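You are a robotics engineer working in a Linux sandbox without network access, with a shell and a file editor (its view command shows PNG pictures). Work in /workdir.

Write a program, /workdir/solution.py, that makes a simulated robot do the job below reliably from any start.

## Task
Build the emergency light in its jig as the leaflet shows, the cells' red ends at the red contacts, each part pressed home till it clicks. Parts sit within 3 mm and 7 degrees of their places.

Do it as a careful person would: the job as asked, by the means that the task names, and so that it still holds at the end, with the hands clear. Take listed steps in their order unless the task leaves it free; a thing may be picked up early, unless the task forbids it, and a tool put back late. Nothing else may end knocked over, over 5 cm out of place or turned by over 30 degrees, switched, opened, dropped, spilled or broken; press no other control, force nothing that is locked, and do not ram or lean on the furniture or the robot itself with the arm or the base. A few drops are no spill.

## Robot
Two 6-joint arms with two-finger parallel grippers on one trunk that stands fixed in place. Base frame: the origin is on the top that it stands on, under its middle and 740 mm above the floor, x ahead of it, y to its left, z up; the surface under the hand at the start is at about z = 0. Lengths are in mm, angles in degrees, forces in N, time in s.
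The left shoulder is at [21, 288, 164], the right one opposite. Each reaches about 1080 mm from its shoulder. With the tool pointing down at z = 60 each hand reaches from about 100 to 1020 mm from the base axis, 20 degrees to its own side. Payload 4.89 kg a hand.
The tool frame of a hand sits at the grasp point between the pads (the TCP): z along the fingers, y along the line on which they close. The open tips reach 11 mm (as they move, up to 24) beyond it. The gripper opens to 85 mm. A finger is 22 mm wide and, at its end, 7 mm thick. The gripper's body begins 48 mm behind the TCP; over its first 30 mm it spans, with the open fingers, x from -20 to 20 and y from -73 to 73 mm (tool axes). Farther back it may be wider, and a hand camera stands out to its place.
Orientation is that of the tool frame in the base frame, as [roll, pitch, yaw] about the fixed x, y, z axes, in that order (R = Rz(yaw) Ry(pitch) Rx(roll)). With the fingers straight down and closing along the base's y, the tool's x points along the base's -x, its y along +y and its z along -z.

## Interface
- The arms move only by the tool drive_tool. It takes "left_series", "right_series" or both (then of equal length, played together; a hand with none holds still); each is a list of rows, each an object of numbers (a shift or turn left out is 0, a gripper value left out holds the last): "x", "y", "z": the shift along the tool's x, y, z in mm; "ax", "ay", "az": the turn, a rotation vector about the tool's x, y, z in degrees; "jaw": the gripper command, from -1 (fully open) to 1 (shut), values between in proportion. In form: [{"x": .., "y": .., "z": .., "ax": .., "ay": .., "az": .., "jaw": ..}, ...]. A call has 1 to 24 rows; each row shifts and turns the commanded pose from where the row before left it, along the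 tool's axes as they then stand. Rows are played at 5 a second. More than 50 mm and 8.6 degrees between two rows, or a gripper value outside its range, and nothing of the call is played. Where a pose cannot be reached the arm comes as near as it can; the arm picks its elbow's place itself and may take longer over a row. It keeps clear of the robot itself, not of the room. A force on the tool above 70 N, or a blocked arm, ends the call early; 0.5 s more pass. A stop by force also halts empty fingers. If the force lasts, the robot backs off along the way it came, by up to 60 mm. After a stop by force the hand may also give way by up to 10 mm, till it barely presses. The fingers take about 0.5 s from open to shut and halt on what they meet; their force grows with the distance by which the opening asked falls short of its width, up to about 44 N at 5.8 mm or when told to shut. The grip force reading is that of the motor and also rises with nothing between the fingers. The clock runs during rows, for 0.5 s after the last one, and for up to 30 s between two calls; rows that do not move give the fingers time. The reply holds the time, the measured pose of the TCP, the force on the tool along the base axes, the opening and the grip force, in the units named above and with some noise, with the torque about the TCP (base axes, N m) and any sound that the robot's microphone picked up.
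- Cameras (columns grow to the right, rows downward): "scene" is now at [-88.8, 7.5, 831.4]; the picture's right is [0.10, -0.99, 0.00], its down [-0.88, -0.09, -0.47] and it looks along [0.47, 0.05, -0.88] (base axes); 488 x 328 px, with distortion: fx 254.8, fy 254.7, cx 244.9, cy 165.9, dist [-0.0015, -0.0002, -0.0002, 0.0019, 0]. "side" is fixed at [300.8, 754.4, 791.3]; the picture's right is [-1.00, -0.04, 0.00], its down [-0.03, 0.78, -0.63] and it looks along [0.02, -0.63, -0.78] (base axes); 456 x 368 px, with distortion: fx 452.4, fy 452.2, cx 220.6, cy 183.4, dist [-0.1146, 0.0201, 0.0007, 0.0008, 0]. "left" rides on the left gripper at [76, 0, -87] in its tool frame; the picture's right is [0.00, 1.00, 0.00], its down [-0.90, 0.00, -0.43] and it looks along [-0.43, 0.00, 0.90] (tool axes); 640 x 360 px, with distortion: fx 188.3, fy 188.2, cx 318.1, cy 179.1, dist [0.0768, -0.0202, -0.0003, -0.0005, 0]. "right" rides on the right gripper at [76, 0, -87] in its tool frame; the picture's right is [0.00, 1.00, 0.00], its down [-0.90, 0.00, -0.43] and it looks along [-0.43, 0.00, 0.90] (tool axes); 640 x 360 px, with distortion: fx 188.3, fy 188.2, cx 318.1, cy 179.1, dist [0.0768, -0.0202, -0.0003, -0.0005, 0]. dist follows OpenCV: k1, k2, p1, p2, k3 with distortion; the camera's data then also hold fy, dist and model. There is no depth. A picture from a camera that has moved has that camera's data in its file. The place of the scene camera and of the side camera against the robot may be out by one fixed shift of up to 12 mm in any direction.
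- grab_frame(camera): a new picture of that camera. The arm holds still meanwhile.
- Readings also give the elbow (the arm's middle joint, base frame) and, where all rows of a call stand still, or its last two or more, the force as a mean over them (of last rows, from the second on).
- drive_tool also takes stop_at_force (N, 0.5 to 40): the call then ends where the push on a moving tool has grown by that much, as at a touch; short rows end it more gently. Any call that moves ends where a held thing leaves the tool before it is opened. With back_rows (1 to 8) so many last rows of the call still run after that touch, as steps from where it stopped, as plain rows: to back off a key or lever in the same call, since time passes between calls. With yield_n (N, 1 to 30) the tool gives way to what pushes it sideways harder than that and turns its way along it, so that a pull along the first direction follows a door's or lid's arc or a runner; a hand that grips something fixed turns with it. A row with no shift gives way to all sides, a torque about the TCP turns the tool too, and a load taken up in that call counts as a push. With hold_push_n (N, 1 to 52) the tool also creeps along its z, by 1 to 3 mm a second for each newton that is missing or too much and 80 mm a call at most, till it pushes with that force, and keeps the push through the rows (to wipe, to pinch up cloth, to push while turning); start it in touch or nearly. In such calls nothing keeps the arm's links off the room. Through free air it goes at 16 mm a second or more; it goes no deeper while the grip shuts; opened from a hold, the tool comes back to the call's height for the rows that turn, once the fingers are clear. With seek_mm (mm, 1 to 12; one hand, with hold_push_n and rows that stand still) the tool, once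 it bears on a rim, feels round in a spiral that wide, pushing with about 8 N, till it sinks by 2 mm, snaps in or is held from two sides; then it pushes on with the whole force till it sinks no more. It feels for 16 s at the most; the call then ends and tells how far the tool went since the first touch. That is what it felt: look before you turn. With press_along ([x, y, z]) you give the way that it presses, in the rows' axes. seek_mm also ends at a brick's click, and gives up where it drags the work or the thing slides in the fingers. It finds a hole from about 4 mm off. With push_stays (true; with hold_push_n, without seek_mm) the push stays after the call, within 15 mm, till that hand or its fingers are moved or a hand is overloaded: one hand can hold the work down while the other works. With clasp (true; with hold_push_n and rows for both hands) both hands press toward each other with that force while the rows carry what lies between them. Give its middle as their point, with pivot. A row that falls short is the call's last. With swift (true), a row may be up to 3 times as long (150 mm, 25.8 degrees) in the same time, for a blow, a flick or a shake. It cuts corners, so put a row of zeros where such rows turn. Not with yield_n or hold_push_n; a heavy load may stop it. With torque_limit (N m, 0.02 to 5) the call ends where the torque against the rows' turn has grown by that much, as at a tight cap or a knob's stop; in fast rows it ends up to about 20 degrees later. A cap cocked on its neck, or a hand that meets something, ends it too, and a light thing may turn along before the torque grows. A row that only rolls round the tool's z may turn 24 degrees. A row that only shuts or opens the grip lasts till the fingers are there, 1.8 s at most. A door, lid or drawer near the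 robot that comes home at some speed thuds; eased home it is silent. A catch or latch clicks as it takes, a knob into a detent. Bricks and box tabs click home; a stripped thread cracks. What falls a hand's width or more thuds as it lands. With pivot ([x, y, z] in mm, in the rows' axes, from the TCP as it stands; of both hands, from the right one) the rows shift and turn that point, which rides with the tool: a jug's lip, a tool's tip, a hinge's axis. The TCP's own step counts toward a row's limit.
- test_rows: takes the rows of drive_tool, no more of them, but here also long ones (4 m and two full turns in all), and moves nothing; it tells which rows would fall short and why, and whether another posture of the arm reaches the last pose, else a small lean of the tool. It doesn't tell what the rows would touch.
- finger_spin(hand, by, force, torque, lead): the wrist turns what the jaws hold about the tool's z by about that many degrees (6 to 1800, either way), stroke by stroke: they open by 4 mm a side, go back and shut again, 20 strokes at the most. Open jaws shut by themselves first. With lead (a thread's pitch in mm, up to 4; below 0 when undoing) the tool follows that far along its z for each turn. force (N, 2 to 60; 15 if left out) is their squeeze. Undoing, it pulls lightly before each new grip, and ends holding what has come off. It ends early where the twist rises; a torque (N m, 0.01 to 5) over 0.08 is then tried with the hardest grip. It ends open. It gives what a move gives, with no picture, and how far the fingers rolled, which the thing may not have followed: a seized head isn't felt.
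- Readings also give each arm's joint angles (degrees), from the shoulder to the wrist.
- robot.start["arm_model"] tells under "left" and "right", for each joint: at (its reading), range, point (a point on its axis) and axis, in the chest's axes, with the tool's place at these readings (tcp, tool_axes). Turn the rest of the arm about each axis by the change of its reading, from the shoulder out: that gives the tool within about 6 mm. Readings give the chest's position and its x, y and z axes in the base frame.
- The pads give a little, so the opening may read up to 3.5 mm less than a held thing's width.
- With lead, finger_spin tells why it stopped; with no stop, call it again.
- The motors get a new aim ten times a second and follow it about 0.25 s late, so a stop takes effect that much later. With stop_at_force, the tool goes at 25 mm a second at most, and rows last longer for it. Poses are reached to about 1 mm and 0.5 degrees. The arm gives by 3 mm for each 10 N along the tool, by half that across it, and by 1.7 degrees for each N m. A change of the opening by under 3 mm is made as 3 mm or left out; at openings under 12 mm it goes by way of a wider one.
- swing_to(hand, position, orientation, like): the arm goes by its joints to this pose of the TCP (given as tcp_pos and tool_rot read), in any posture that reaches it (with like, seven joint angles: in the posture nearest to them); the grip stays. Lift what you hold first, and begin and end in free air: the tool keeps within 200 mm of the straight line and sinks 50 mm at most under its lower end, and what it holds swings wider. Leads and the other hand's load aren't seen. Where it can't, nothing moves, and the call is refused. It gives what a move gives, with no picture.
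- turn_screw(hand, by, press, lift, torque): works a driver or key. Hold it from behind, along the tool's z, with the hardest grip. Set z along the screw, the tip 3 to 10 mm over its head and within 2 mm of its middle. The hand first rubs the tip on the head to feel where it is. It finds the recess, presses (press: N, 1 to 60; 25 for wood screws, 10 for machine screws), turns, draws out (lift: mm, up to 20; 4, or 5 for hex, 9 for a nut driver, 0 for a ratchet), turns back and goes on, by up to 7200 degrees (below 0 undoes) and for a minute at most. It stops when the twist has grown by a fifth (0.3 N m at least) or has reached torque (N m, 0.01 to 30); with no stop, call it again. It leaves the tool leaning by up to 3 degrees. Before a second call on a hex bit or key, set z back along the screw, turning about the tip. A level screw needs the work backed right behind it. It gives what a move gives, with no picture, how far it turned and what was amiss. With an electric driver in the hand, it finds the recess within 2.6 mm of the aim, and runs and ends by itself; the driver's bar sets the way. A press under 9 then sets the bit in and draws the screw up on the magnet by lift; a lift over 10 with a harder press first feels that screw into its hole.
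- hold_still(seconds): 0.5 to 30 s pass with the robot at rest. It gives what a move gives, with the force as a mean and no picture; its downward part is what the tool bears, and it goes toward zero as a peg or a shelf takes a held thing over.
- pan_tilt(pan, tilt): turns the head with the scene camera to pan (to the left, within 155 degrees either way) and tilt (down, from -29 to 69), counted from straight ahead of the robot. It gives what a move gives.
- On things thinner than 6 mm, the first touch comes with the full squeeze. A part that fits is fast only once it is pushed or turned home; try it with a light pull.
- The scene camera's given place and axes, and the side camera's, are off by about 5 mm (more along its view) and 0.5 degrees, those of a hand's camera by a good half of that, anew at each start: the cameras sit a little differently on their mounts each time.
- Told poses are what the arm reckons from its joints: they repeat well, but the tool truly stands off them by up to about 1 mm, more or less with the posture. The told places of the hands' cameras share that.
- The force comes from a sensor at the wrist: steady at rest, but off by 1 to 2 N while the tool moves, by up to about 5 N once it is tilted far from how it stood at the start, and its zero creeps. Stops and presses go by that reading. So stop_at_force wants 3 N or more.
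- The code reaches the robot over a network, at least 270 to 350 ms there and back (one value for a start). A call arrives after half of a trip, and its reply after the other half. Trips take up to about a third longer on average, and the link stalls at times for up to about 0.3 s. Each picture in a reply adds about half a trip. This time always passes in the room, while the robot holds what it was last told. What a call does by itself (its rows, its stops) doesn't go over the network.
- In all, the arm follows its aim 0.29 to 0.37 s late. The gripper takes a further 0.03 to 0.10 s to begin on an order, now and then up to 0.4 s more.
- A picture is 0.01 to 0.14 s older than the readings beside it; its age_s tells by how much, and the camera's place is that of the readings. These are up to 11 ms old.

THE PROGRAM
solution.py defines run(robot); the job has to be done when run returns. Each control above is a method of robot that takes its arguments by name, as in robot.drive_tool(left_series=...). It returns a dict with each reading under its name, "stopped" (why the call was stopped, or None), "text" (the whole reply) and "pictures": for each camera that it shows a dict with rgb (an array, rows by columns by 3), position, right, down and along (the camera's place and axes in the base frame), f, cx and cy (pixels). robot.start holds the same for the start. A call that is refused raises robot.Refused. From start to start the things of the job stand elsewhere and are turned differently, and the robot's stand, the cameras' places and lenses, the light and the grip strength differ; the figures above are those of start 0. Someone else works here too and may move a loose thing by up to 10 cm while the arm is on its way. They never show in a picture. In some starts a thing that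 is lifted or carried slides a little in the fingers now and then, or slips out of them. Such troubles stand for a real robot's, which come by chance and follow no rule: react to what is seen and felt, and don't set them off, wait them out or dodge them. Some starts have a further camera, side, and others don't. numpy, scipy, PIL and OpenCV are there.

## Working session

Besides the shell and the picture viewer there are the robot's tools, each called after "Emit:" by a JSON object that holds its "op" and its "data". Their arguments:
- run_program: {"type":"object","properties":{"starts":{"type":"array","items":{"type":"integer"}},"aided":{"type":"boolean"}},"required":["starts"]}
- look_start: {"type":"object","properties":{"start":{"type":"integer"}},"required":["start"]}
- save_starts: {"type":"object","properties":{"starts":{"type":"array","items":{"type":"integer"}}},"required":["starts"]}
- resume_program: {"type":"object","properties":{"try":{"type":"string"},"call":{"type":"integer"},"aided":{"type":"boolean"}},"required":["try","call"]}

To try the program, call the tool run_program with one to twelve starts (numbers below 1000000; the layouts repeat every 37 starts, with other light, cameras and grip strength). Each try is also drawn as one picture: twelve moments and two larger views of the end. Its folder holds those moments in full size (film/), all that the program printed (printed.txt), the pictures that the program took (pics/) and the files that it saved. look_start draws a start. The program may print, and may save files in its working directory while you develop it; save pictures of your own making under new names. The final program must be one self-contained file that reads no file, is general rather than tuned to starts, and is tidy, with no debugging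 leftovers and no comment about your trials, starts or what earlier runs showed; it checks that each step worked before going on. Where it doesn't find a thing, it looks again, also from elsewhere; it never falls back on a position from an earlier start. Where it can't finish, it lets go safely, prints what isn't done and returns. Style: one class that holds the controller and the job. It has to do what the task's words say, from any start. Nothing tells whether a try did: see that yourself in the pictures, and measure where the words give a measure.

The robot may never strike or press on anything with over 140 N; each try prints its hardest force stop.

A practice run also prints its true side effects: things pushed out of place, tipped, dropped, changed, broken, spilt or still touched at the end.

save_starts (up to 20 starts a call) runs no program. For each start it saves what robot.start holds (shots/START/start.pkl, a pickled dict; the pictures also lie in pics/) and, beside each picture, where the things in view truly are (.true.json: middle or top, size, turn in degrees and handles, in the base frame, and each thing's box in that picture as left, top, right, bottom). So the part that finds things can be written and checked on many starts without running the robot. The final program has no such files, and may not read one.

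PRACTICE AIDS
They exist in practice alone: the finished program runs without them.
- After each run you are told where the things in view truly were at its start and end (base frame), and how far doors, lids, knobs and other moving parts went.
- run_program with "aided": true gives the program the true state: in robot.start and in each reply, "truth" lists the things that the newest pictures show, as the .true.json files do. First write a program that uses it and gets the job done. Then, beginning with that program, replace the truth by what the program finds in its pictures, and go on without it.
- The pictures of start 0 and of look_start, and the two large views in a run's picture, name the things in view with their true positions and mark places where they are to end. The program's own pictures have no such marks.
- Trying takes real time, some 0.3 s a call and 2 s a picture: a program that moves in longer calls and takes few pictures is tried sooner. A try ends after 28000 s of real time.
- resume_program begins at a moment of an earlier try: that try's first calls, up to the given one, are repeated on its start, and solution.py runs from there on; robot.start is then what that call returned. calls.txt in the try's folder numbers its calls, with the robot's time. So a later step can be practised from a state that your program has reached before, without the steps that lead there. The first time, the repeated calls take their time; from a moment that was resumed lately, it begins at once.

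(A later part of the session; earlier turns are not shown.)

```bash
cd /workdir/dev; ls -la . src; wc -l src/*; cat build.sh; cat src/a_head* src/b_models* src/b_kinds*
```

```text
.:
total 148
drwxr-xr-x 3 agent agent 4096 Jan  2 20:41 .
drwxr-xr-x 8 agent agent 4096 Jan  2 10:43 ..
-rw-r--r-- 1 agent agent 4343 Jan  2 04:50 aid1.py
-rw-r--r-- 1 agent agent 4581 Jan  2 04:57 aid2.py
-rw-r--r-- 1 agent agent 5923 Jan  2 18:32 aided.py
-rw-r--r-- 1 agent agent 3176 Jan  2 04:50 base.py
-rwxr-xr-x 1 agent agent  510 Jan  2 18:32 build.sh
-rw-r--r-- 1 agent agent 3235 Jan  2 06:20 calib0.py
-rw-r--r-- 1 agent agent 1815 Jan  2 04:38 cam.py
-rw-r--r-- 1 agent agent  257 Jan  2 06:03 ds.py
-rw-r--r-- 1 agent agent  369 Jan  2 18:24 ed.py
-rwxr-xr-x 1 agent agent  319 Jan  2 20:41 hl.sh
-rw-r--r-- 1 agent agent 1258 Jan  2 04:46 kin.py
-rw-r--r-- 1 agent agent 1384 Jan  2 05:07 lay.py
-rwxr-xr-x 1 agent agent  332 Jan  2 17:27 lg.sh
-rw-r--r-- 1 agent agent 6929 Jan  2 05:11 m0.py
-rw-r--r-- 1 agent agent 3018 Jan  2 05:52 o1.txt
-rw-r--r-- 1 agent agent 2743 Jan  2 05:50 o2.txt
-rw-r--r-- 1 agent agent 2271 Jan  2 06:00 offline.py
-rw-r--r-- 1 agent agent 4481 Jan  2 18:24 resid.py
-rw-r--r-- 1 agent agent   88 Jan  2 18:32 run_aided.py
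-rw-r--r-- 1 agent agent 1641 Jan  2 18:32 run_drops.py
drwxr-xr-x 2 agent agent 4096 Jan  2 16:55 src
-rw-r--r-- 1 agent agent 1298 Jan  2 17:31 stats.py
-rw-r--r-- 1 agent agent 1006 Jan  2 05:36 stub.py
-rw-r--r-- 1 agent agent 5817 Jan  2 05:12 t0.py
-rw-r--r-- 1 agent agent 3173 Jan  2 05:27 t1.py
-rw-r--r-- 1 agent agent 2490 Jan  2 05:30 t2.py
-rw-r--r-- 1 agent agent  609 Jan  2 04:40 tri.py
-rw-r--r-- 1 agent agent  306 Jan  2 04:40 truth.py
-rw-r--r-- 1 agent agent 2289 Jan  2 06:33 vis.py

src:
total 108
drwxr-xr-x 2 agent agent  4096 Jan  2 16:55 .
drwxr-xr-x 3 agent agent  4096 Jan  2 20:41 ..
-rw-r--r-- 1 agent agent  2892 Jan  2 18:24 a_head.py
-rw-r--r-- 1 agent agent  6291 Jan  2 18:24 b_kinds.py
-rw-r--r-- 1 agent agent  4095 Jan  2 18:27 b_models.py
-rw-r--r-- 1 agent agent 12366 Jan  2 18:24 c_motion.py
-rw-r--r-- 1 agent agent 10590 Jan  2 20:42 d_find.py
-rw-r--r-- 1 agent agent 11403 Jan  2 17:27 d_vision.py
-rw-r--r-- 1 agent agent  9775 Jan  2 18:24 e_plan.py
-rw-r--r-- 1 agent agent 13784 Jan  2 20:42 e_watch.py
-rw-r--r-- 1 agent agent 13149 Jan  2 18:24 f_job.py
   78 src/a_head.py
   82 src/b_kinds.py
   74 src/b_models.py
  216 src/c_motion.py
  159 src/d_find.py
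  168 src/d_vision.py
  155 src/e_plan.py
  223 src/e_watch.py
  261 src/f_job.py
 1416 total
#!/bin/bash
cd /workdir/dev
{ cat src/a_head.py; echo; cat src/b_models.py; echo; echo; cat src/b_kinds.py; echo; echo; cat src/c_motion.py src/d_vision.py src/d_find.py src/e_plan.py src/e_watch.py src/f_job.py
  if [ "$1" = aided ]; then cat aided.py run_aided.py; elif [ "$1" = drops ]; then echo "SEED, CHANCE = ${2:-0}, ${3:-dict()}"; cat aided.py run_drops.py; else printf '\n\ndef run(robot):\n    Job(robot).run()\n'; fi; } > ../solution.py
python3 -m py_compile ../solution.py && wc -l ../solution.py
"""Builds the emergency light in its jig, following the leaflet.

The hand cameras find every thing by fitting a small solid model of it. Each part is then carried to
its seat by whichever hand can do so, if need be by way of a free spot on the bench, and is pressed
till it clicks. Lengths are in mm and angles in degrees; poses are 4 x 4 matrices in the base frame.
"""
import itertools
from types import SimpleNamespace as Record

import cv2
import numpy as np
from scipy.spatial import ConvexHull
from scipy.spatial.transform import Rotation

HANDS = ('left', 'right')
OTHER = {'left': 'right', 'right': 'left'}
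SIDE = {'left': -1, 'right': 1}
UPPER_ARM, FOREARM, OFFSET, WRIST, FLANGE = 425., 392., 134., 100., 242.
UP = np.array([0., 0., 1.])
STILL = {'x': 0.}
HEADROOM = 32.
STIFFNESS = 2.6
ATTEMPTS = 9
TILTS = (0, 20, -20, 38, -38, 55, -50)
inv, norm = np.linalg.inv, np.linalg.norm


def pose(x=0., y=0., z=0., yaw=0., pitch=0., roll=0.):
    T = np.eye(4)
    T[:3, :3] = Rotation.from_euler('xyz', [roll, pitch, yaw], degrees=True).as_matrix()
    T[:3, 3] = x, y, z
    return T


def screw(motion):
    """The pose for a shift followed by a rotation vector in radians."""
    T = pose(*motion[:3])
    T[:3, :3] = Rotation.from_rotvec(motion[3:]).as_matrix()
    return T


def apply(T, points):
    return np.asarray(points) @ T[:3, :3].T + T[:3, 3]


def shifted(T, by):
    T = T.copy()
    T[:3, 3] += by
    return T


def tip_reach(width):
    """How far the fingertips stand beyond the TCP at this opening."""
    return 24 - 57.15 * (1 - np.sqrt(1 - (width / 114.3 - .087) ** 2))


def grasp(tips, yaw, width, tilt=0.):
    """The tool pose with the fingertips at a point. At yaw 0 they close along y; tilt raises the camera."""
    return pose(*tips, yaw, tilt) @ DOWN @ pose(z=-tip_reach(width))


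def hand_spheres(width):
    """Spheres (x, y, z, radius) in the tool frame round fingers, linkage and camera, with their margins."""
    tip, half = tip_reach(width), width / 2
    finger = [(x, half + 3.5, tip - z, 4.7) for x in (-7.5, -3.75, 0, 3.75, 7.5) for z in (4.7, 8)]
    finger += [(x, half + 6.5, tip - z, 7.7) for x in (-5, 0, 5) for z in (14, 23, 32)]
    finger += [(x, half + y, tip - 47, 14) for x in (-8, 8) for y in (9, 21)]
    finger += [(0, half / 2 + 42, -42, 18), (0, 52 + half / 5, -62, 19), (0, half / 2 + 12, -50, 22)]
    finger = np.array(finger)
    return np.vstack([finger, finger * [1, -1, 1, 1], [(82, 0, -99, 29), (55, 0, -100, 19)]])


DOWN = pose(pitch=180)
LENS, SIGHT = np.array([76., 0., -87.]), np.array([-.24, 0., .97])
MAST = np.array([(0, 0, 10, 54), (0, 0, 45, 54), (0, 0, 80, 42), (52, 0, 108, 32), (22, 0, 108, 34), (-20, 0, 108, 36),
                 (-65, 0, 108, 36)] + [(.14 * (120 - z), 0, z, 30) for z in range(150, 860, 40)], float)
PARK = {'left': pose(420, 400, 430) @ DOWN, 'right': pose(400, -286, 430) @ DOWN}

# Colours are told apart in pictures that are balanced so that the mat has the colour MAT everywhere.
MAT = np.array([.56, .79, 1.], np.float32)
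RED, ORANGE, YELLOW, GREEN, DARK_GREEN, WHITE, GREY, BLACK = range(8)
PALETTE = np.array([(1.38, .58, .57), (1.68, 1.14, .66), (1.63, 1.48, .62), (.58, 1.3, .8), (.39, .6, .45), (1.65, 1.75, 1.8),
                    (1.1, 1.2, 1.27), (.49, .53, .56)], np.float32)
LIGHTER = np.array([.75, .75, .8, .75, .8, .55, .55, .55], np.float32)[:, None]
DARKER = np.array([.75, .75, .8, .75, .8, .55, .55, 1.], np.float32)[:, None]
CONTRAST = np.array([.2, .3, .25, .15, .15, .2, .15, .1])
BLOOM = .4


def likeness(rgb):
    """How like each colour of the palette pixels look: 1 for that colour, 0 for the mat or anything as far from it."""
    def apart(colour):
        logs = np.log(np.maximum(colour, 0) + np.float32(.1))[..., None, :] - np.log(PALETTE + np.float32(.1))
        level = logs.mean(-1, keepdims=True)
        return norm(logs - np.where(level > 0, LIGHTER, DARKER) * level, axis=-1)

    return np.maximum(1 - apart(rgb) / apart(MAT), 0)


def block(colour, middle, size):
    return colour, np.array(list(itertools.product((-.5, .5), repeat=3))) * size + middle


def placed(T, solids):
    return [(colour, apply(T, corners)) for colour, corners in solids]


def drum(colour, middle, rings, axis=2):
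    """A solid of revolution about an axis, from (radius, place along the axis) of each of its rings."""
    angles = np.radians(np.arange(0, 360, 18))
    points = [(r * np.cos(a), r * np.sin(a), h) for r, h in rings for a in angles]
    return colour, np.roll(points, axis + 1, axis=1) + middle


def model(solids, spacing=1.5):
    """A thing made of coloured convex solids: their face planes and points spaced along their edges."""
    planes, starts, samples = [], [], []
    for index, (colour, corners) in enumerate(solids):
        hull = ConvexHull(corners)
        faces, face_of = np.unique(hull.equations.round(5) + 0., axis=0, return_inverse=True)
        starts.append(len(planes))
        planes += list(faces)
        for i, neighbours in enumerate(hull.neighbors):
            for j in neighbours[face_of[neighbours] > face_of[i]]:
                a, b = corners[np.intersect1d(hull.simplices[i], hull.simplices[j])]
                count = max(1, round(norm(b - a) / spacing))
                samples += [np.r_[a + (b - a) * (k + .5) / count, (b - a) / count, index, starts[-1] + face_of[[i, j]]] for k in range(count)]
    samples = np.array(samples)
    return Record(solids=solids, planes=np.array(planes), starts=starts, colours=np.array([colour for colour, _ in solids]),
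                  middles=np.array([corners.mean(0) for _, corners in solids]), points=samples[:, :3], steps=samples[:, 3:6],
                  solid=samples[:, 6].astype(int), faces=samples[:, 7:].astype(int))


def pierce(shape, eye, points):
    """For rays from the eye through points, where they enter each solid of a model: 1 at the point, infinite if they miss."""
    height = shape.planes[:, :3] @ eye + shape.planes[:, 3]
    slope = (points - eye) @ shape.planes[:, :3].T
    cross = -height / np.where(abs(slope) < 1e-9, 1e-9, slope)
    enter = np.maximum.reduceat(np.where(slope <= -1e-9, cross, -np.inf), shape.starts, axis=-1)
    leave = np.minimum.reduceat(np.where(slope > -1e-9, cross, np.inf), shape.starts, axis=-1)
    return np.where((enter < leave) & (leave > 0), enter, np.inf)


def gripper_solids(width):
    """Convex solids in the tool frame that hold what the hand's own camera sees of the gripper."""
    tip, half = tip_reach(width), width / 2
    finger = [(x, half + y, tip - z) for x in (-12, 12) for y, z in ((-1, 1), (8, 1), (15, 9), (19, 40), (-1, 40))]
    linkage = [(x * k, y, z) for k in (-1, 1) for x, y, z in ((14, half, tip - 38), (14, half + 33, tip - 40), (21, 72, -62), (21, 3, -55))]
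    palm = [(x, y, z) for x in (-21, 21) for y in (-40, 40) for z in (-48, -70)]
    return [np.array(corners) * (1, side, 1) for corners in (finger, linkage) for side in (-1, 1)] + [np.array(palm, float)]


# Each part is described as it sits in the housing, about the middle of its bounding box: x points away
# from the robot, y to the left, z up.
SOLIDS = {
    'grommet': [block(BLACK, (0, y, 0), (20, 3, 19)) for y in (-4.5, 4.5)] + [block(BLACK, (0, 0, 2), (12, 6, 15))],
    'board': [block(DARK_GREEN, (0, 0, -8.5), (44, 50, 2)), block(YELLOW, (0, 0, 1), (24.5, 20, 17)), block(BLACK, (0, 0, 1.1), (8, 20.2, 17.2))]
    + [drum(GREY, (15 * k, -18 * k, 0), [(3, 2), (3, 3)]) for k in (-1, 1)],
    'fuse': [block(RED, (0, 0, 4), (26, 12, 14)), block(WHITE, (0, 0, -7), (20, 2, 8))],
    'terminal': [block(ORANGE, (0, 0, 0), (40, 16, 18))] + [drum(WHITE, (x, 0, 9), [(3.3, -1), (3.3, .2)]) for x in (-13, 0, 13)]
    + [block(BLACK, (x, 0, -1.3), (6, 16.3, 6)) for x in (-13, 0, 13)],
    'cell': [drum(GREEN, (0, 0, 0), [(6.9, -25), (6.9, 15.2)], 0), drum(RED, (0, 0, 0), [(6.9, 15.2), (6.9, 23.5)], 0),
             drum(GREY, (0, 0, 0), [(5.8, -25.2), (5.8, -24)], 0)],
    'strip': [block(WHITE, (0, 0, -3.5), (46, 290, 2))] + [block(WHITE, (x, 0, 0), (2, 290, 9)) for x in (-22, 22)]
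    + [drum(YELLOW, (0, y, 0), [(5.5, -2.5), (5.5, 3)]) for y in (-70, 70)],
    'cap': [drum(GREEN, (0, 0, 0), [(6.5, -6.5), (6.5, 3), (4, 6.5)])],
    'dome': [drum(WHITE, (0, 0, 0), [(15, -7), (15, 1), (13, 3.8), (9, 6), (3, 7)])],
    'cover': [block(GREY, (x, 0, -12), (12, 320, 2)) for x in (-31, 31)] + [block(GREY, (0, y, -12), (74, 11, 2)) for y in (-154.5, 154.5)],
    'rest': [block(GREY, (0, 0, -3.5), (40, 124, 5))],
    'stand': [block(GREY, (0, 0, -4.5), (44, 36, 3))],
}


def part(name, count, size, grip=((0, 0, 0), 0, 0), rests=(), tumbles=(), span=180, turns=(0, 180), handle=None, across=(0, 1, 2),
         hover=25., mouth=0., caught=0., push=None, force=36., clicks=True):
    """What there is to know about one kind of thing.

    grip     the grasp that fits it: fingertips, closing direction, width and tilt
    rests    the poses in which it lies ready to be taken
    tumbles  pitch and roll of the other ways in which it can land after a fall
    span     the turn on the bench after which it looks the same again from above
    turns    the turns about its own z that leave it the same
    handle   middle and size of the block that the fingers may take, along the axes in `across`
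    hover    the height over its seat to which it is carried
    mouth    the height over its seat under which it has entered its guides
    caught   the height under which the guides hold it without the fingers
    push     where the shut fingertips press it
    force    how hard it may be pushed while it is still held
    """
    size, tumbles = np.array(size, float), [pose(pitch=pitch, roll=roll) for pitch, roll in tumbles]
    return name, Record(shape=model(SOLIDS[name], max(1.5, size.max() / 80)), count=count, size=size, long=size[1] > 200,
                        grip=grasp(*grip), width=grip[2], rests=rests or [pose(z=size[2] / 2)], span=span, turns=turns,
                        tumbles=[shifted(T, UP * (abs(T[2, :3]) @ size) / 2) for T in tumbles],
                        handle=np.array(handle or ((0, 0, 0), size), float), across=across, hover=hover, mouth=mouth,
                        caught=caught, push=push or [(0, 0, size[2] / 2)], force=force, clicks=clicks)


ROUND = tuple(range(0, 360, 30))
KINDS = dict([
    part('strip', 1, (46, 290, 9), ((0, 0, -3), 90, 46), mouth=5, caught=1.5, push=[(0, 110, -2.5), (0, -110, -2.5)], force=12., clicks=False),
    part('cover', 1, (74, 320, 34), ((0, 0, -4.5), 90, 56), handle=((0, 0, 5.5), (56, 300, 23)), hover=38., mouth=3, caught=2.2),
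    part('board', 1, (44, 50, 19), ((0, 0, -2.5), 90, 24.5), tumbles=[(0, 180), (0, 131), (120, 0)],
         handle=((0, 0, 2.75), (24.5, 20, 13.5)), across=(0,), mouth=3, caught=2.5),
    part('cell', 3, (50, 14, 14), ((0, 0, -5), 0, 14), [pose(z=7), pose(z=13)], span=360, turns=(0,), across=(1,), mouth=8.5, caught=7),
    part('terminal', 1, (40, 16, 18), ((0, 0, -1), 0, 16), tumbles=[(0, 90), (0, 180), (90, 0)], mouth=3, caught=2.5),
    part('fuse', 1, (26, 12, 22), ((0, 4.2, 2), -90, 26, -33), [pose(z=6, roll=90)], [(0, 0), (0, 180), (90, 0)], span=360,
         mouth=9.5, caught=6.5, force=26.),
    part('dome', 2, (30, 30, 14), ((0, 0, -5.5), 0, 30), tumbles=[(90, 0), (0, 180)], span=0, turns=ROUND, mouth=3.2, caught=2.5),
    part('rest', 1, (40, 124, 12)),
    part('stand', 1, (44, 36, 12)),
    part('grommet', 2, (20, 12, 19), ((0, 4.2, 1.5), -90, 20, -33), [pose(z=6, roll=90)], [(0, 0), (0, 180)], span=90,
         hover=28., mouth=12, caught=12, force=0),
    part('cap', 1, (13, 13, 13), ((0, 0, -2.5), 0, 13), tumbles=[(90, 0), (0, 180)], span=0, turns=ROUND, mouth=3.5, caught=2.5),
])
HOUSING = ([block(WHITE, (0, 0, 1.75), (74, 320, 3.5)), block(BLACK, (0, 72, 8), (28, 10.5, 9.4))]
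           + [block(WHITE, (x, 0, 12), (2.5, 320, 24)) for x in (-35.75, 35.75)]
           + [block(WHITE, (x, y, 12), (30.5, 2.5, 24)) for x in (-21.75, 21.75) for y in (-158.75, 158.75)]
           + [block(WHITE, (0, y, 4.5), (14, 2.5, 9)) for y in (-158.75, 158.75)]
           + [block(BLACK, (x, y, 6), (5, 20, 5)) for x in (-17, 17) for y in (-35, -67, -99)]
           + [block(RED, (27.2, y, 13), (2, 10, 12)) for y in (-35, -67, -99)])
SHELL = model([block(WHITE, (0, 0, 12), (74, 320, 24))], 20.)
LEAFLET = model([(WHITE, np.array([(x, y, z) for y in (-210., 210.) for x, z in ((-96, 0), (96, 265), (96, 262), (-93, 0))]))], 5.)
STEPS = [('grommet', (0, 158.75, 14.5)), ('grommet', (0, -158.75, 14.5)),
         ('board', (0, 22, 16.5)), ('fuse', (0, 72, 15.5)), ('terminal', (0, 106, 13)),
         ('cell', (0, -35, 15)), ('cell', (0, -67, 15)), ('cell', (0, -99, 15)),
         ('strip', (0, 0, 36.5)),
         ('cap', (0, 0, 40.5)), ('dome', (0, 70, 41)), ('dome', (0, -70, 41)),
         ('cover', (0, 0, 37))]
POST_BOXES = [(pose(0, y, 20.5), (12, 12, 41)) for y in (-135, 135)]
HOUSING_BOXES = [(pose(z=12), (74, 320, 24))] + POST_BOXES
JIG_BOXES = [(pose(x, y, 7.5), (28, 36, 15)) for x in (-37, 37) for y in (-160, 160)]
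LEAFLET_BOXES = [(pose(24, 0, 115, pitch=-54), (330, 424, 60)), (pose(50, 0, 90), (96, 424, 180))]
WALLS = [(pose(490), (200, 4000, 4000)), (pose(0, -700), (4000, 200, 4000))]
UNSEEN = (pose(900), (1000, 4000, 560))
```

```bash
cd /workdir/dev; cat src/c_motion* src/d_vision*
```

```text
class Job:
    """The controller of the two arms and their cameras, and the assembly that it carries out."""

    class Setback(Exception):
        """A step went wrong in a way that a new look and a new attempt may put right."""

    def __init__(self, robot):
        self.robot = robot
        self.reading = robot.start
        chest = np.array(robot.start['chest position'])
        self.base = {hand: chest + robot.start['arm_model'][hand]['point'][0] for hand in HANDS}
        self.things = []
        self.housing = self.leaflet = None
        self.assembly = model(HOUSING, 2.5)
        self.surveyed = False
        self.disturbed = set()
        self.mirages = []
        self.load = None
        self.clicked = False
        self.mount = {hand: np.eye(4) for hand in HANDS}
        self.calibrations = {hand: [] for hand in HANDS}
        self.cast = {}

    # ---- The arms ----

    def tcp(self, hand):
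        return pose(*self.reading[hand + '_tcp_pos'], *self.reading[hand + '_tool_rot'][::-1])

    def width(self, hand):
        return self.reading[hand + '_gripper_width']

    def posture(self, hand, T):
        """Heading of the arm, radius of the wrist, height of the TCP and the three wrist angles."""
        wrist = T[:3, 3] - FLANGE * T[:3, 2] - self.base[hand]
        radius = np.sqrt(max(wrist[0] ** 2 + wrist[1] ** 2 - OFFSET ** 2, 1.))
        heading = np.degrees(np.arctan2(wrist[1], wrist[0]) - np.arctan2(SIDE[hand] * OFFSET, radius))
        angles = Rotation.from_matrix((pose(yaw=-heading) @ T @ DOWN)[:3, :3]).as_euler('YXZ', degrees=True)
        return np.r_[(heading + 180) % 360 - 180, radius, T[2, 3], angles]

    def links(self, hand, postures):
        """For each posture: the tool pose, spheres round the arm's links and whether the joints allow it."""
        S = np.atleast_2d(postures)
        heading, pitch = np.radians(S[:, 0]), np.radians(S[:, 3])
        out = np.c_[np.cos(heading), np.sin(heading), 0 * heading]
        across = SIDE[hand] * np.cross(UP, out)
        turn = Rotation.from_rotvec(np.outer(heading, UP)) * Rotation.from_euler('YXZ', S[:, 3:], degrees=True)
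        T = np.tile(np.eye(4), (len(S), 1, 1))
        T[:, :3, :3] = turn.as_matrix() @ DOWN[:3, :3]
        shoulder, along = self.base[hand] + 0 * out, T[:, :3, 2]
        height = S[:, 2] - FLANGE * along[:, 2] - shoulder[:, 2]
        a, b = S[:, 1] - WRIST * np.cos(pitch), height + WRIST * np.sin(pitch)
        span = np.hypot(a, b)
        rise = np.arctan2(b, a) + np.arccos(np.clip((UPPER_ARM ** 2 + span ** 2 - FOREARM ** 2) / (2 * UPPER_ARM * span), -1, 1))
        elbow = shoulder + UPPER_ARM * (out * np.cos(rise)[:, None] + np.outer(np.sin(rise), UP))
        wrist = shoulder + out * a[:, None] + np.outer(b, UP)
        centre = shoulder + out * S[:, 1:2] + np.outer(height, UP) + OFFSET * across
        T[:, :3, 3] = centre + FLANGE * along
        slope = np.degrees(np.arctan2(b - UPPER_ARM * np.sin(rise), a - UPPER_ARM * np.cos(rise)))
        bend = (90 - slope) % 360 - S[:, 3]
        allowed = ((abs(S[:, 0]) < 166) & (S[:, 1] > 60) & (span > 135) & (span < 795) & (rise < np.pi)
                   & (bend > -62) & (bend < 268) & (abs(S[:, 4]) < 72) & (abs(S[:, 5]) < 170))
        spheres = [(shoulder + UP * z, r) for z, r in ((-150, 76), (-110, 68), (-70, 62), (-25, 62), (20, 62))]
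        spheres += [(shoulder + across * d, 62) for d in (55, 105, 155)]
        spheres += [(shoulder + (elbow - shoulder) * t + across * 138, 53) for t in np.linspace(.12, .9, 8)]
        spheres += [(elbow + across * d, 58) for d in (20, 80, 145)]
        spheres += [(elbow + (wrist - elbow) * t + across * 7, 41) for t in np.linspace(.12, .92, 9)]
        spheres += [(wrist + across * d, 43) for d in (-12, 35, 85, 134)] + [((wrist + across * OFFSET + centre) / 2, 43)]
        spheres += [(centre + along * d, 43) for d in (-20, 20, 60, 95, 130, 158)]
        return T, np.stack([np.c_[p, np.full(len(S), r)] for p, r in spheres], 1), allowed

    def obstacles(self, without=(), housing=HOUSING_BOXES, floor=0.):
        """Everything that stands on the bench or round it, as boxes: inverse poses and half sizes."""
        boxes = [(thing.pose, KINDS[thing.name].size) for thing in self.things if not any(thing is t for t in without)]
        if self.housing is not None:
            boxes += [(self.housing @ T, size) for T, size in JIG_BOXES + housing]
            boxes += [(shifted(T, self.housing[:3, 3]), size) for T, size in WALLS]
        if self.leaflet is not None:
            boxes += [(self.leaflet @ T, np.add(size, 16)) for T, size in LEAFLET_BOXES]
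        else:
            boxes.append(UNSEEN)
        boxes.append((pose(z=floor - 100), (4000, 4000, 200)))
        return inv([T for T, _ in boxes]), np.array([size for _, size in boxes]) / 2

    @staticmethod
    def box_gaps(spheres, boxes):
        frames, halves = boxes
        local = np.einsum('bij,...j->...bi', frames[:, :3, :3], spheres[..., :3]) + frames[:, :3, 3]
        beyond = abs(local) - halves
        return norm(np.maximum(beyond, 0), axis=-1) + np.minimum(beyond.max(-1), 0) - spheres[..., 3:]

    def clearance(self, hand, postures, width, boxes, load=None, other=None):
        """For each posture, the room left over the safe distance: to the things, and to the robot itself."""
        def gap(a, b):
            return (norm(a[:, :, None, :3] - b[:, None, :, :3], axis=3) - a[:, :, None, 3] - b[:, None, :, 3]).min((1, 2))

        def carried(local):
            centres = np.einsum('nij,mj->nmi', T[:, :3, :3], local[:, :3]) + T[:, None, :3, 3]
            return np.concatenate([centres, np.tile(local[:, 3:], (len(T), 1, 1))], 2)

        T, arm, allowed = self.links(hand, postures)
        idle = self.links(OTHER[hand], self.posture(OTHER[hand], self.tcp(OTHER[hand]) if other is None else other))
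        idle = np.concatenate([idle[1], [[(*idle[0][0, :3, 3], 45)]]], 1)
        tool = carried(hand_spheres(width))
        moving = np.concatenate([arm[:, 5:], tool], 1)
        room = np.minimum(self.box_gaps(tool, boxes).min((1, 2)), self.box_gaps(arm[:, 5:], boxes).min((1, 2)) - 10)
        body = np.min([gap(moving[:, 23:], arm[:, :16]) - 16, gap(moving[:, 32:], arm[:, 19:28]), gap(moving, idle) - 22,
                       gap(moving, MAST[None]) * 4], axis=0)
        if load is not None:
            cargo = carried(load)
            room = np.minimum(room, self.box_gaps(cargo, boxes).min((1, 2)))
            body = np.min([body, 4 * gap(cargo, arm[:, :16]) + 20, 4 * gap(cargo, idle) + 20, 4 * gap(cargo, MAST[None]) + 20], axis=0)
        return np.where(allowed, room, -1e3), body

    def sweep(self, hand, a, b, step=45., turn=8.):
        """Postures from a to b, spaced so that each pair of them makes one row."""
        T = self.links(hand, np.linspace(a, b, 13))[0]
        length = 12 * norm(np.diff(T[:, :3, 3], axis=0), axis=1).max()
        angle = 12 * np.degrees(Rotation.from_matrix(T[:-1, :3, :3].transpose(0, 2, 1) @ T[1:, :3, :3]).magnitude().max())
        return np.linspace(a, b, 1 + int(np.ceil(max(length / step, angle / turn, 1))))

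    def routes(self, hand, start, goal, width, load=None, without=(), other=None):
        """Free ways between two tool poses, lowest first, each as the postures at its corners."""
        low, high = self.obstacles(without), self.obstacles(without, floor=HEADROOM)
        a, b = self.posture(hand, start), self.posture(hand, goal)
        room, body = self.clearance(hand, [a, b], width, low, load, other)
        if room[1] < -1 or body[1] < -1:
            return

        def free(u, v, boxes, need_room, need_body):
            gaps = self.clearance(hand, self.sweep(hand, u, v, 14., 5.), width, boxes, load, other)
            return gaps[0].min() >= need_room and gaps[1].min() >= need_body

        def lifted(i, height):
            end = (a, b)[i]
            need_body = min(body[i], 20) - 4
            for out, aside in ((0, 0), (110, 0), (0, -12), (60, -24)):
                corner = end + [aside * SIDE[hand], out, max(0., height - end[2]), 0, 0, 0]
                if free(corner, corner, high, 10, need_body) and free(end, corner, low, min(room[i], 1) - 1.5, need_body):
                    return corner

        for height in min(a[2], b[2]) + np.array([0, 15, 30, 50, 75, 110, 170, 250, 340]):
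            u, v = lifted(0, height), lifted(1, height)
            if u is None or v is None or height > 520:
                continue
            need_body = min(24, self.clearance(hand, [u, v], width, low, load, other)[1].min() - 4)
            top, middle = max(u[2], v[2]), (u + v) / 2
            for vias in ([], [np.r_[middle[0], 430, middle[2:]]], [np.r_[u[:3], v[3:]]], [np.r_[v[:3], u[3:]]],
                         [np.r_[u[0], 430, u[2:]], np.r_[v[0], 430, v[2:]]],
                         [np.r_[20 * SIDE[hand], 430, top, 0, 0, end[5]] for end in (u, v)]):
                corners = [u, *vias, v]
                if all(free(p, q, high, 9, need_body) for p, q in zip(corners, corners[1:])):
                    yield [a, *corners, b]
                    break

    @staticmethod
    def rows(poses):
        steps = [inv(a) @ b for a, b in zip(poses, poses[1:])]
        values = [np.r_[s[:3, 3], Rotation.from_matrix(s[:3, :3]).as_rotvec(degrees=True)] for s in steps]
        return [dict(zip(('x', 'y', 'z', 'ax', 'ay', 'az'), map(float, v))) for v in values]

    @staticmethod
    def line(a, b, step):
        move, spin = b[:3, 3] - a[:3, 3], Rotation.from_matrix(a[:3, :3].T @ b[:3, :3]).as_rotvec()
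        count = int(np.ceil(max(norm(move) / step, np.degrees(norm(spin)) / 7, 1)))
        poses = [shifted(a, move * i / count) for i in range(count + 1)]
        for i, T in enumerate(poses):
            T[:3, :3] = a[:3, :3] @ Rotation.from_rotvec(spin * i / count).as_matrix()
        return poses

    def drive(self, hand, rows, **options):
        """Plays the rows and tells whether they ran to their end."""
        for i in range(0, len(rows), 24):
            self.reading = self.robot.drive_tool(**{hand + '_series': rows[i:i + 24]}, **options)
            self.clicked |= any('heard' in line and 'snap' in line for line in self.reading['text'].splitlines())
            if self.reading['stopped'] or 'out of reach' in self.reading['text']:
                return False
        return True

    def move(self, hand, T, step=20., **options):
        return self.drive(hand, self.rows(self.line(self.tcp(hand), T, step)) + [STILL], **options)

    def grip(self, hand, width):
        self.drive(hand, [{'jaw': float(np.clip(1 - width / 42.5, -1, 1))}])
        return self.width(hand)

    def in_reach(self, hand, poses):
        poses = [poses[i] for i in np.unique(np.linspace(0, len(poses) - 1, 25).round().astype(int))]
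        try:
            return 'fall short' not in self.robot.test_rows(**{hand + '_series': self.rows(poses)})['text']
        except self.robot.Refused:
            return False

    def travel(self, hand, goal, opening=None, then=()):
        """Takes the hand through free air to a pose, if it can get there and on to the poses in `then`."""
        width = max(self.width(hand), opening or 0)
        load = self.load.spheres if self.load and self.load.hand == hand else None
        without = [self.load.thing] if self.load else []
        for corners in itertools.islice(self.routes(hand, self.tcp(hand), goal, width, load, without), 3):
            legs = [self.links(hand, self.sweep(hand, a, b))[0] for a, b in zip(corners, corners[1:]) if abs(a - b).max() > .3]
            if not self.in_reach(hand, [self.tcp(hand), *(T for leg in legs for T in leg[1:]), goal, *then]):
                continue
            rows = [row for leg in legs for row in self.rows(leg) + [STILL]] or [STILL]
            if opening is not None:
                rows[0] = dict(rows[0], jaw=float(1 - opening / 42.5))
            if not self.drive(hand, rows):
                raise self.Setback(f'the {hand} hand was stopped on its way')
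            return True
        return False

    def parked(self, hand):
        return norm(self.tcp(hand)[:3, 3] - PARK[hand][:3, 3]) < 15

    def park(self, hand):
        if not self.parked(hand) and not self.travel(hand, PARK[hand]):
            raise self.Setback(f'the {hand} hand finds no way clear of the bench')

    # ---- Pictures ----

    def look(self, hand):
        """Takes a picture with a hand's camera. The first ones with wide open fingers also serve to calibrate it."""
        picture = self.robot.grab_frame(camera=hand)['pictures'][hand]
        if self.width(hand) > 80 and len(self.calibrations[hand]) < 15:
            self.calibrate(self.view(hand, picture))
        return self.view(hand, picture)

    def view(self, hand, picture):
        """A hand camera's picture, freed of distortion and colour cast, with the robot's own parts marked in it."""
        K = np.array([[picture['f'], 0, picture['cx']], [0, picture['f'], picture['cy']], [0, 0, 1]])
        lens = K + np.diag([0, picture['fy'] - picture['f'], 0])
        height, width = picture['rgb'].shape[:2]
        grid = cv2.initUndistortRectifyMap(lens, np.array(picture['dist']), None, K, (width, height), cv2.CV_32FC1)
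        rgb = cv2.remap(picture['rgb'].astype(np.float32), *grid, cv2.INTER_CUBIC, borderMode=cv2.BORDER_REPLICATE)
        told = np.eye(4)
        told[:3, :3] = Rotation.from_matrix(np.transpose([picture[axis] for axis in ('right', 'down', 'along')])).as_matrix()
        told[:3, 3] = picture['position']
        view = Record(hand=hand, pose=told @ self.mount[hand], f=picture['f'], centre=K[:2, 2], light=rgb.mean(2),
                      tool=self.tcp(hand), width=self.width(hand))
        rays = np.dstack([*np.meshgrid(np.arange(1.5, width, 4) - K[0, 2], np.arange(1.5, height, 4) - K[1, 2]),
                          np.full((height // 4, width // 4), view.f)]) @ view.pose[:3, :3].T
        rays /= norm(rays, axis=2, keepdims=True)
        view.depth = cv2.resize(self.robot_depth(view, rays), (width, height), interpolation=cv2.INTER_NEAREST)
        view.depth[(abs(grid[0] - width / 2) > width / 2 - 1) | (abs(grid[1] - height / 2) > height / 2 - 1)] = 0
        for corners in gripper_solids(view.width):
            self.blank(view, apply(view.tool, corners))
        view.rgb = self.balanced(view, rgb, rays)
        r, g, b = cv2.split(cv2.GaussianBlur(view.rgb, (0, 0), .5))
        low, high = np.minimum(np.minimum(r, g), b), np.maximum(np.maximum(r, g), b)
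        green = g - np.maximum(r, b)
        view.tones = np.stack([r - np.maximum(g, b), r - b, np.minimum(r, g) - b, green, green, low, 2 * r - b, -high])
        return view

    def robot_depth(self, view, rays):
        """How far each ray runs before it meets an arm or the mast."""
        arms = [self.links(hand, self.posture(hand, self.tcp(hand)))[1][0] for hand in (view.hand, OTHER[view.hand])]
        other = hand_spheres(self.width(OTHER[view.hand]))
        spheres = np.vstack([arms[0][:28], arms[1], MAST, np.c_[apply(self.tcp(OTHER[view.hand]), other[:, :3]), other[:, 3]]])
        to = (spheres[:, :3] - view.pose[:3, 3]).astype(np.float32)
        along = rays.astype(np.float32) @ to.T
        inside = along ** 2 - (to ** 2).sum(1) + (spheres[:, 3].astype(np.float32) + 4) ** 2
        return np.where((inside > 0) & (along > 0), along - np.sqrt(abs(inside)), 1e4).min(2).astype(np.float32)

    def balanced(self, view, rgb, rays):
        """Takes the camera's colour cast and the shadows out of a picture by what it shows of the mat."""
        small = cv2.resize(rgb, rays.shape[1::-1], interpolation=cv2.INTER_AREA) + 1
        reach = view.pose[2, 3] / np.maximum(-rays[..., 2], 1e-3)
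        mat = self.on_mat(view.pose[:3, 3] + rays * reach[..., None]) & (view.depth[2::4, 2::4] > reach)
        if view.hand not in self.cast:
            blue = small[mat & (small[..., 2] > 1.25 * small[..., 0])]
            self.cast[view.hand] = np.median(blue / blue[:, 2:], axis=0) / MAT
        small /= self.cast[view.hand]
        mat &= abs(small / small[..., 2:] - MAT).max(2) < .1
        usual = np.median(small[mat, 2]) if mat.sum() > 50 else np.median(small)
        weight = mat * np.float32(1)
        level = (cv2.GaussianBlur(small[..., 2] * weight, (0, 0), 5) + .01 * usual) / (cv2.GaussianBlur(weight, (0, 0), 5) + .01)
        return (rgb / self.cast[view.hand] / cv2.resize(level, rgb.shape[1::-1])[..., None]).astype(np.float32)

    def on_mat(self, points):
        """Which points lie over the mat; before the jig is found, over the part of it straight ahead."""
        if self.housing is None:
            return (abs(points[..., 0] - 380) < 280) & (abs(points[..., 1]) < 510)
        offset = points - self.housing[:3, 3]
        return (abs(offset[..., 0] + 20) < 385) & (abs(offset[..., 1] - 10) < 595)

    @staticmethod
    def project(view, points):
        q = (points - view.pose[:3, 3]) @ view.pose[:3, :3]
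        return view.centre + view.f * q[..., :2] / np.maximum(q[..., 2:], 1.), q[..., 2]

    def blank(self, view, corners):
        """Marks the part of a picture that a convex solid takes up."""
        points = np.vstack([corners[:, None] + (corners[None] - corners[:, None]) * t for t in (0, .1, .2, .35, .5)]).reshape(-1, 3)
        pixels, depth = self.project(view, points)
        if (depth > 10).sum() > 2:
            cv2.fillConvexPoly(view.depth, cv2.convexHull(pixels[depth > 10].round().astype(np.int32)), 0.)

    def in_sight(self, view, points, border=3):
        pixels, depth = self.project(view, points)
        inside = (depth > 20) & (pixels > border).all(-1) & (pixels < np.array(view.depth.shape[::-1]) - 1 - border).all(-1)
        at = np.where(inside[..., None], pixels, 0).round().astype(int)
        return inside & (view.depth[at[..., 1], at[..., 0]] > norm(points - view.pose[:3, 3], axis=-1))

    # ---- Fitting models to pictures ----

    def contour(self, view, shape, T):
        """Where the solids of a model at pose T should show their outlines: points, outward normals, colours, lengths."""
        eye = apply(inv(T), view.pose[:3, 3])
        height = shape.planes[:, :3] @ eye + shape.planes[:, 3]
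        rim = np.flatnonzero((height[shape.faces[:, 0]] > 0) != (height[shape.faces[:, 1]] > 0))
        rim = rim[self.in_sight(view, apply(T, shape.points[rim]))]
        points, solid = shape.points[rim], shape.solid[rim]
        normals = np.cross(shape.steps[rim], points - eye)
        lengths = norm(normals, axis=1) / norm(points - eye, axis=1) ** 2 * view.f
        normals *= (np.sign(((points - shape.middles[solid]) * normals).sum(1)) / (norm(normals, axis=1) + 1e-9))[:, None]
        enter = pierce(shape, eye, points + .6 * normals)
        first, colours = enter.min(1, initial=np.inf), shape.colours[solid]
        shown = np.isinf(first) | ((first > 1 - 1.5 / norm(points - eye, axis=1)) & (shape.colours[enter.argmin(1)] != colours))
        return apply(T, points[shown]), normals[shown] @ T[:3, :3].T, colours[shown], lengths[shown]

    def edges(self, view, points, normals, colours, reach):
        """For outline points: how many pixels farther out the picture has that edge, and how strongly."""
        pixels, depth = self.project(view, points)
        outward = normals @ view.pose[:3, :2]
        scale = norm(outward, axis=1)
        steps = np.arange(-np.ceil(reach) - 1.5, np.ceil(reach) + 1.6, .5)
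        at = pixels[:, None] + (outward / scale[:, None])[:, None] * steps[:, None]
        rows = np.clip(at[..., 1], 0, view.depth.shape[0] - 1) + view.depth.shape[0] * colours[:, None]
        tone = cv2.remap(view.tones.reshape(-1, view.depth.shape[1]), at[..., 0].astype(np.float32), rows.astype(np.float32),
                         cv2.INTER_LINEAR, borderMode=cv2.BORDER_REPLICATE)
        drop = (tone[:, :-4] + tone[:, 1:-3] - tone[:, 3:-1] - tone[:, 4:]) / 2
        steps = steps[2:-2]
        peaks = np.where((drop[:, 1:-1] >= drop[:, :-2]) & (drop[:, 1:-1] > drop[:, 2:]), drop[:, 1:-1], 0)
        best = 1 + (np.sqrt(np.maximum(peaks, 0)) / (1 + (steps[1:-1] / reach) ** 2)).argmax(1)
        a, b, c = (drop[np.arange(len(drop)), best + i] for i in (-1, 0, 1))
        offset = steps[best] + np.clip(.25 * (c - a) / np.maximum(2 * b - a - c, 1e-6), -.25, .25)
        strength = np.clip(peaks[np.arange(len(drop)), best - 1] / CONTRAST[colours], 0, 1)
        return offset, strength, normals * (view.f / depth / scale)[:, None]

    def fit(self, views, shape, T, spread, reach=(5, 4, 3, 2, 1.5, 1.5), frame=None):
        """Moves a model from pose T till its outlines lie on the edges in the pictures.

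        `spread` tells how far it may be expected to be off, in shifts along and turns about the axes of `frame`.
        The result has the pose, the length in pixels of the outline that was expected and the share of it that was found.
        """
        frame = pose(*T[:3, 3]) if frame is None else frame
        spread, total = np.r_[spread[:3], np.radians(spread[3:])], np.zeros(6 + len(PALETTE))
        for width in reach:
            rows, offsets, weights, expected = [], [], [], 1e-6
            for view in views:
                points, normals, colours, lengths = self.contour(view, shape, T)
                if len(points):
                    offset, strength, gain = self.edges(view, points, normals, colours, width)
                    motion = np.c_[gain @ frame[:3, :3], np.cross(points - frame[:3, 3], gain) @ frame[:3, :3]] * spread
                    rows.append(np.c_[motion, BLOOM * np.eye(len(PALETTE))[colours]])
                    offsets.append(offset)
                    weights.append(strength * lengths)
                    expected += lengths.sum()
            if not rows:
                return Record(pose=T, support=0., expected=0.)
            J, offsets, weights, change = np.vstack(rows), np.concatenate(offsets), np.concatenate(weights), 0 * total
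            for tolerance in (width, width / 2, width / 3):
                w = weights / (1 + ((offsets - J @ change) / tolerance) ** 2) ** 2
                change = np.linalg.solve(J.T @ (J * w[:, None]) + np.eye(len(total)), J.T @ (w * offsets) - total)
            total[:6] += change[:6]
            T = frame @ screw(change[:6] * spread) @ inv(frame) @ T
        found = weights @ np.exp(-(offsets - J @ change) ** 2 / 1.2)
        return Record(pose=T, support=found / expected, expected=expected)

    def calibrate(self, view):
        """Finds how a camera truly sits on its hand from the light strips along the two finger pads."""
        tip, half = tip_reach(view.width), view.width / 2
        strips = model([block(0, (11.3, side * (half + 3.8), tip - 18.4), (.1, 5.15, 37)) for side in (-1, 1)], 1.)
        lower = strips.points[:, 2] < tip - 13
        for name in ('points', 'steps', 'solid', 'faces'):
            setattr(strips, name, getattr(strips, name)[lower])
        shades = np.log(cv2.GaussianBlur(view.light, (0, 0), .6) + 12)
        plain = Record(**{**vars(view), 'tones': shades[None] * CONTRAST[0] / .15, 'depth': np.full_like(view.depth, 1e4)})
        fits = [self.fit([plain], strips, shifted(view.tool, view.pose[:3, :3] @ offset), (8, 8, 8, .01, .01, .2), frame=view.pose)
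                for offset in itertools.product((-4, 0, 4), (-4, 0, 4), (-4, 4))]
        best = max(fits, key=lambda fit: fit.support)
        if best.support > .6:
            T = self.mount[view.hand] @ inv(view.pose) @ view.tool @ inv(best.pose) @ view.pose
            self.calibrations[view.hand].append(np.r_[T[:3, 3], Rotation.from_matrix(T[:3, :3]).as_rotvec()])
            self.mount[view.hand] = screw(np.median(self.calibrations[view.hand], axis=0))
```

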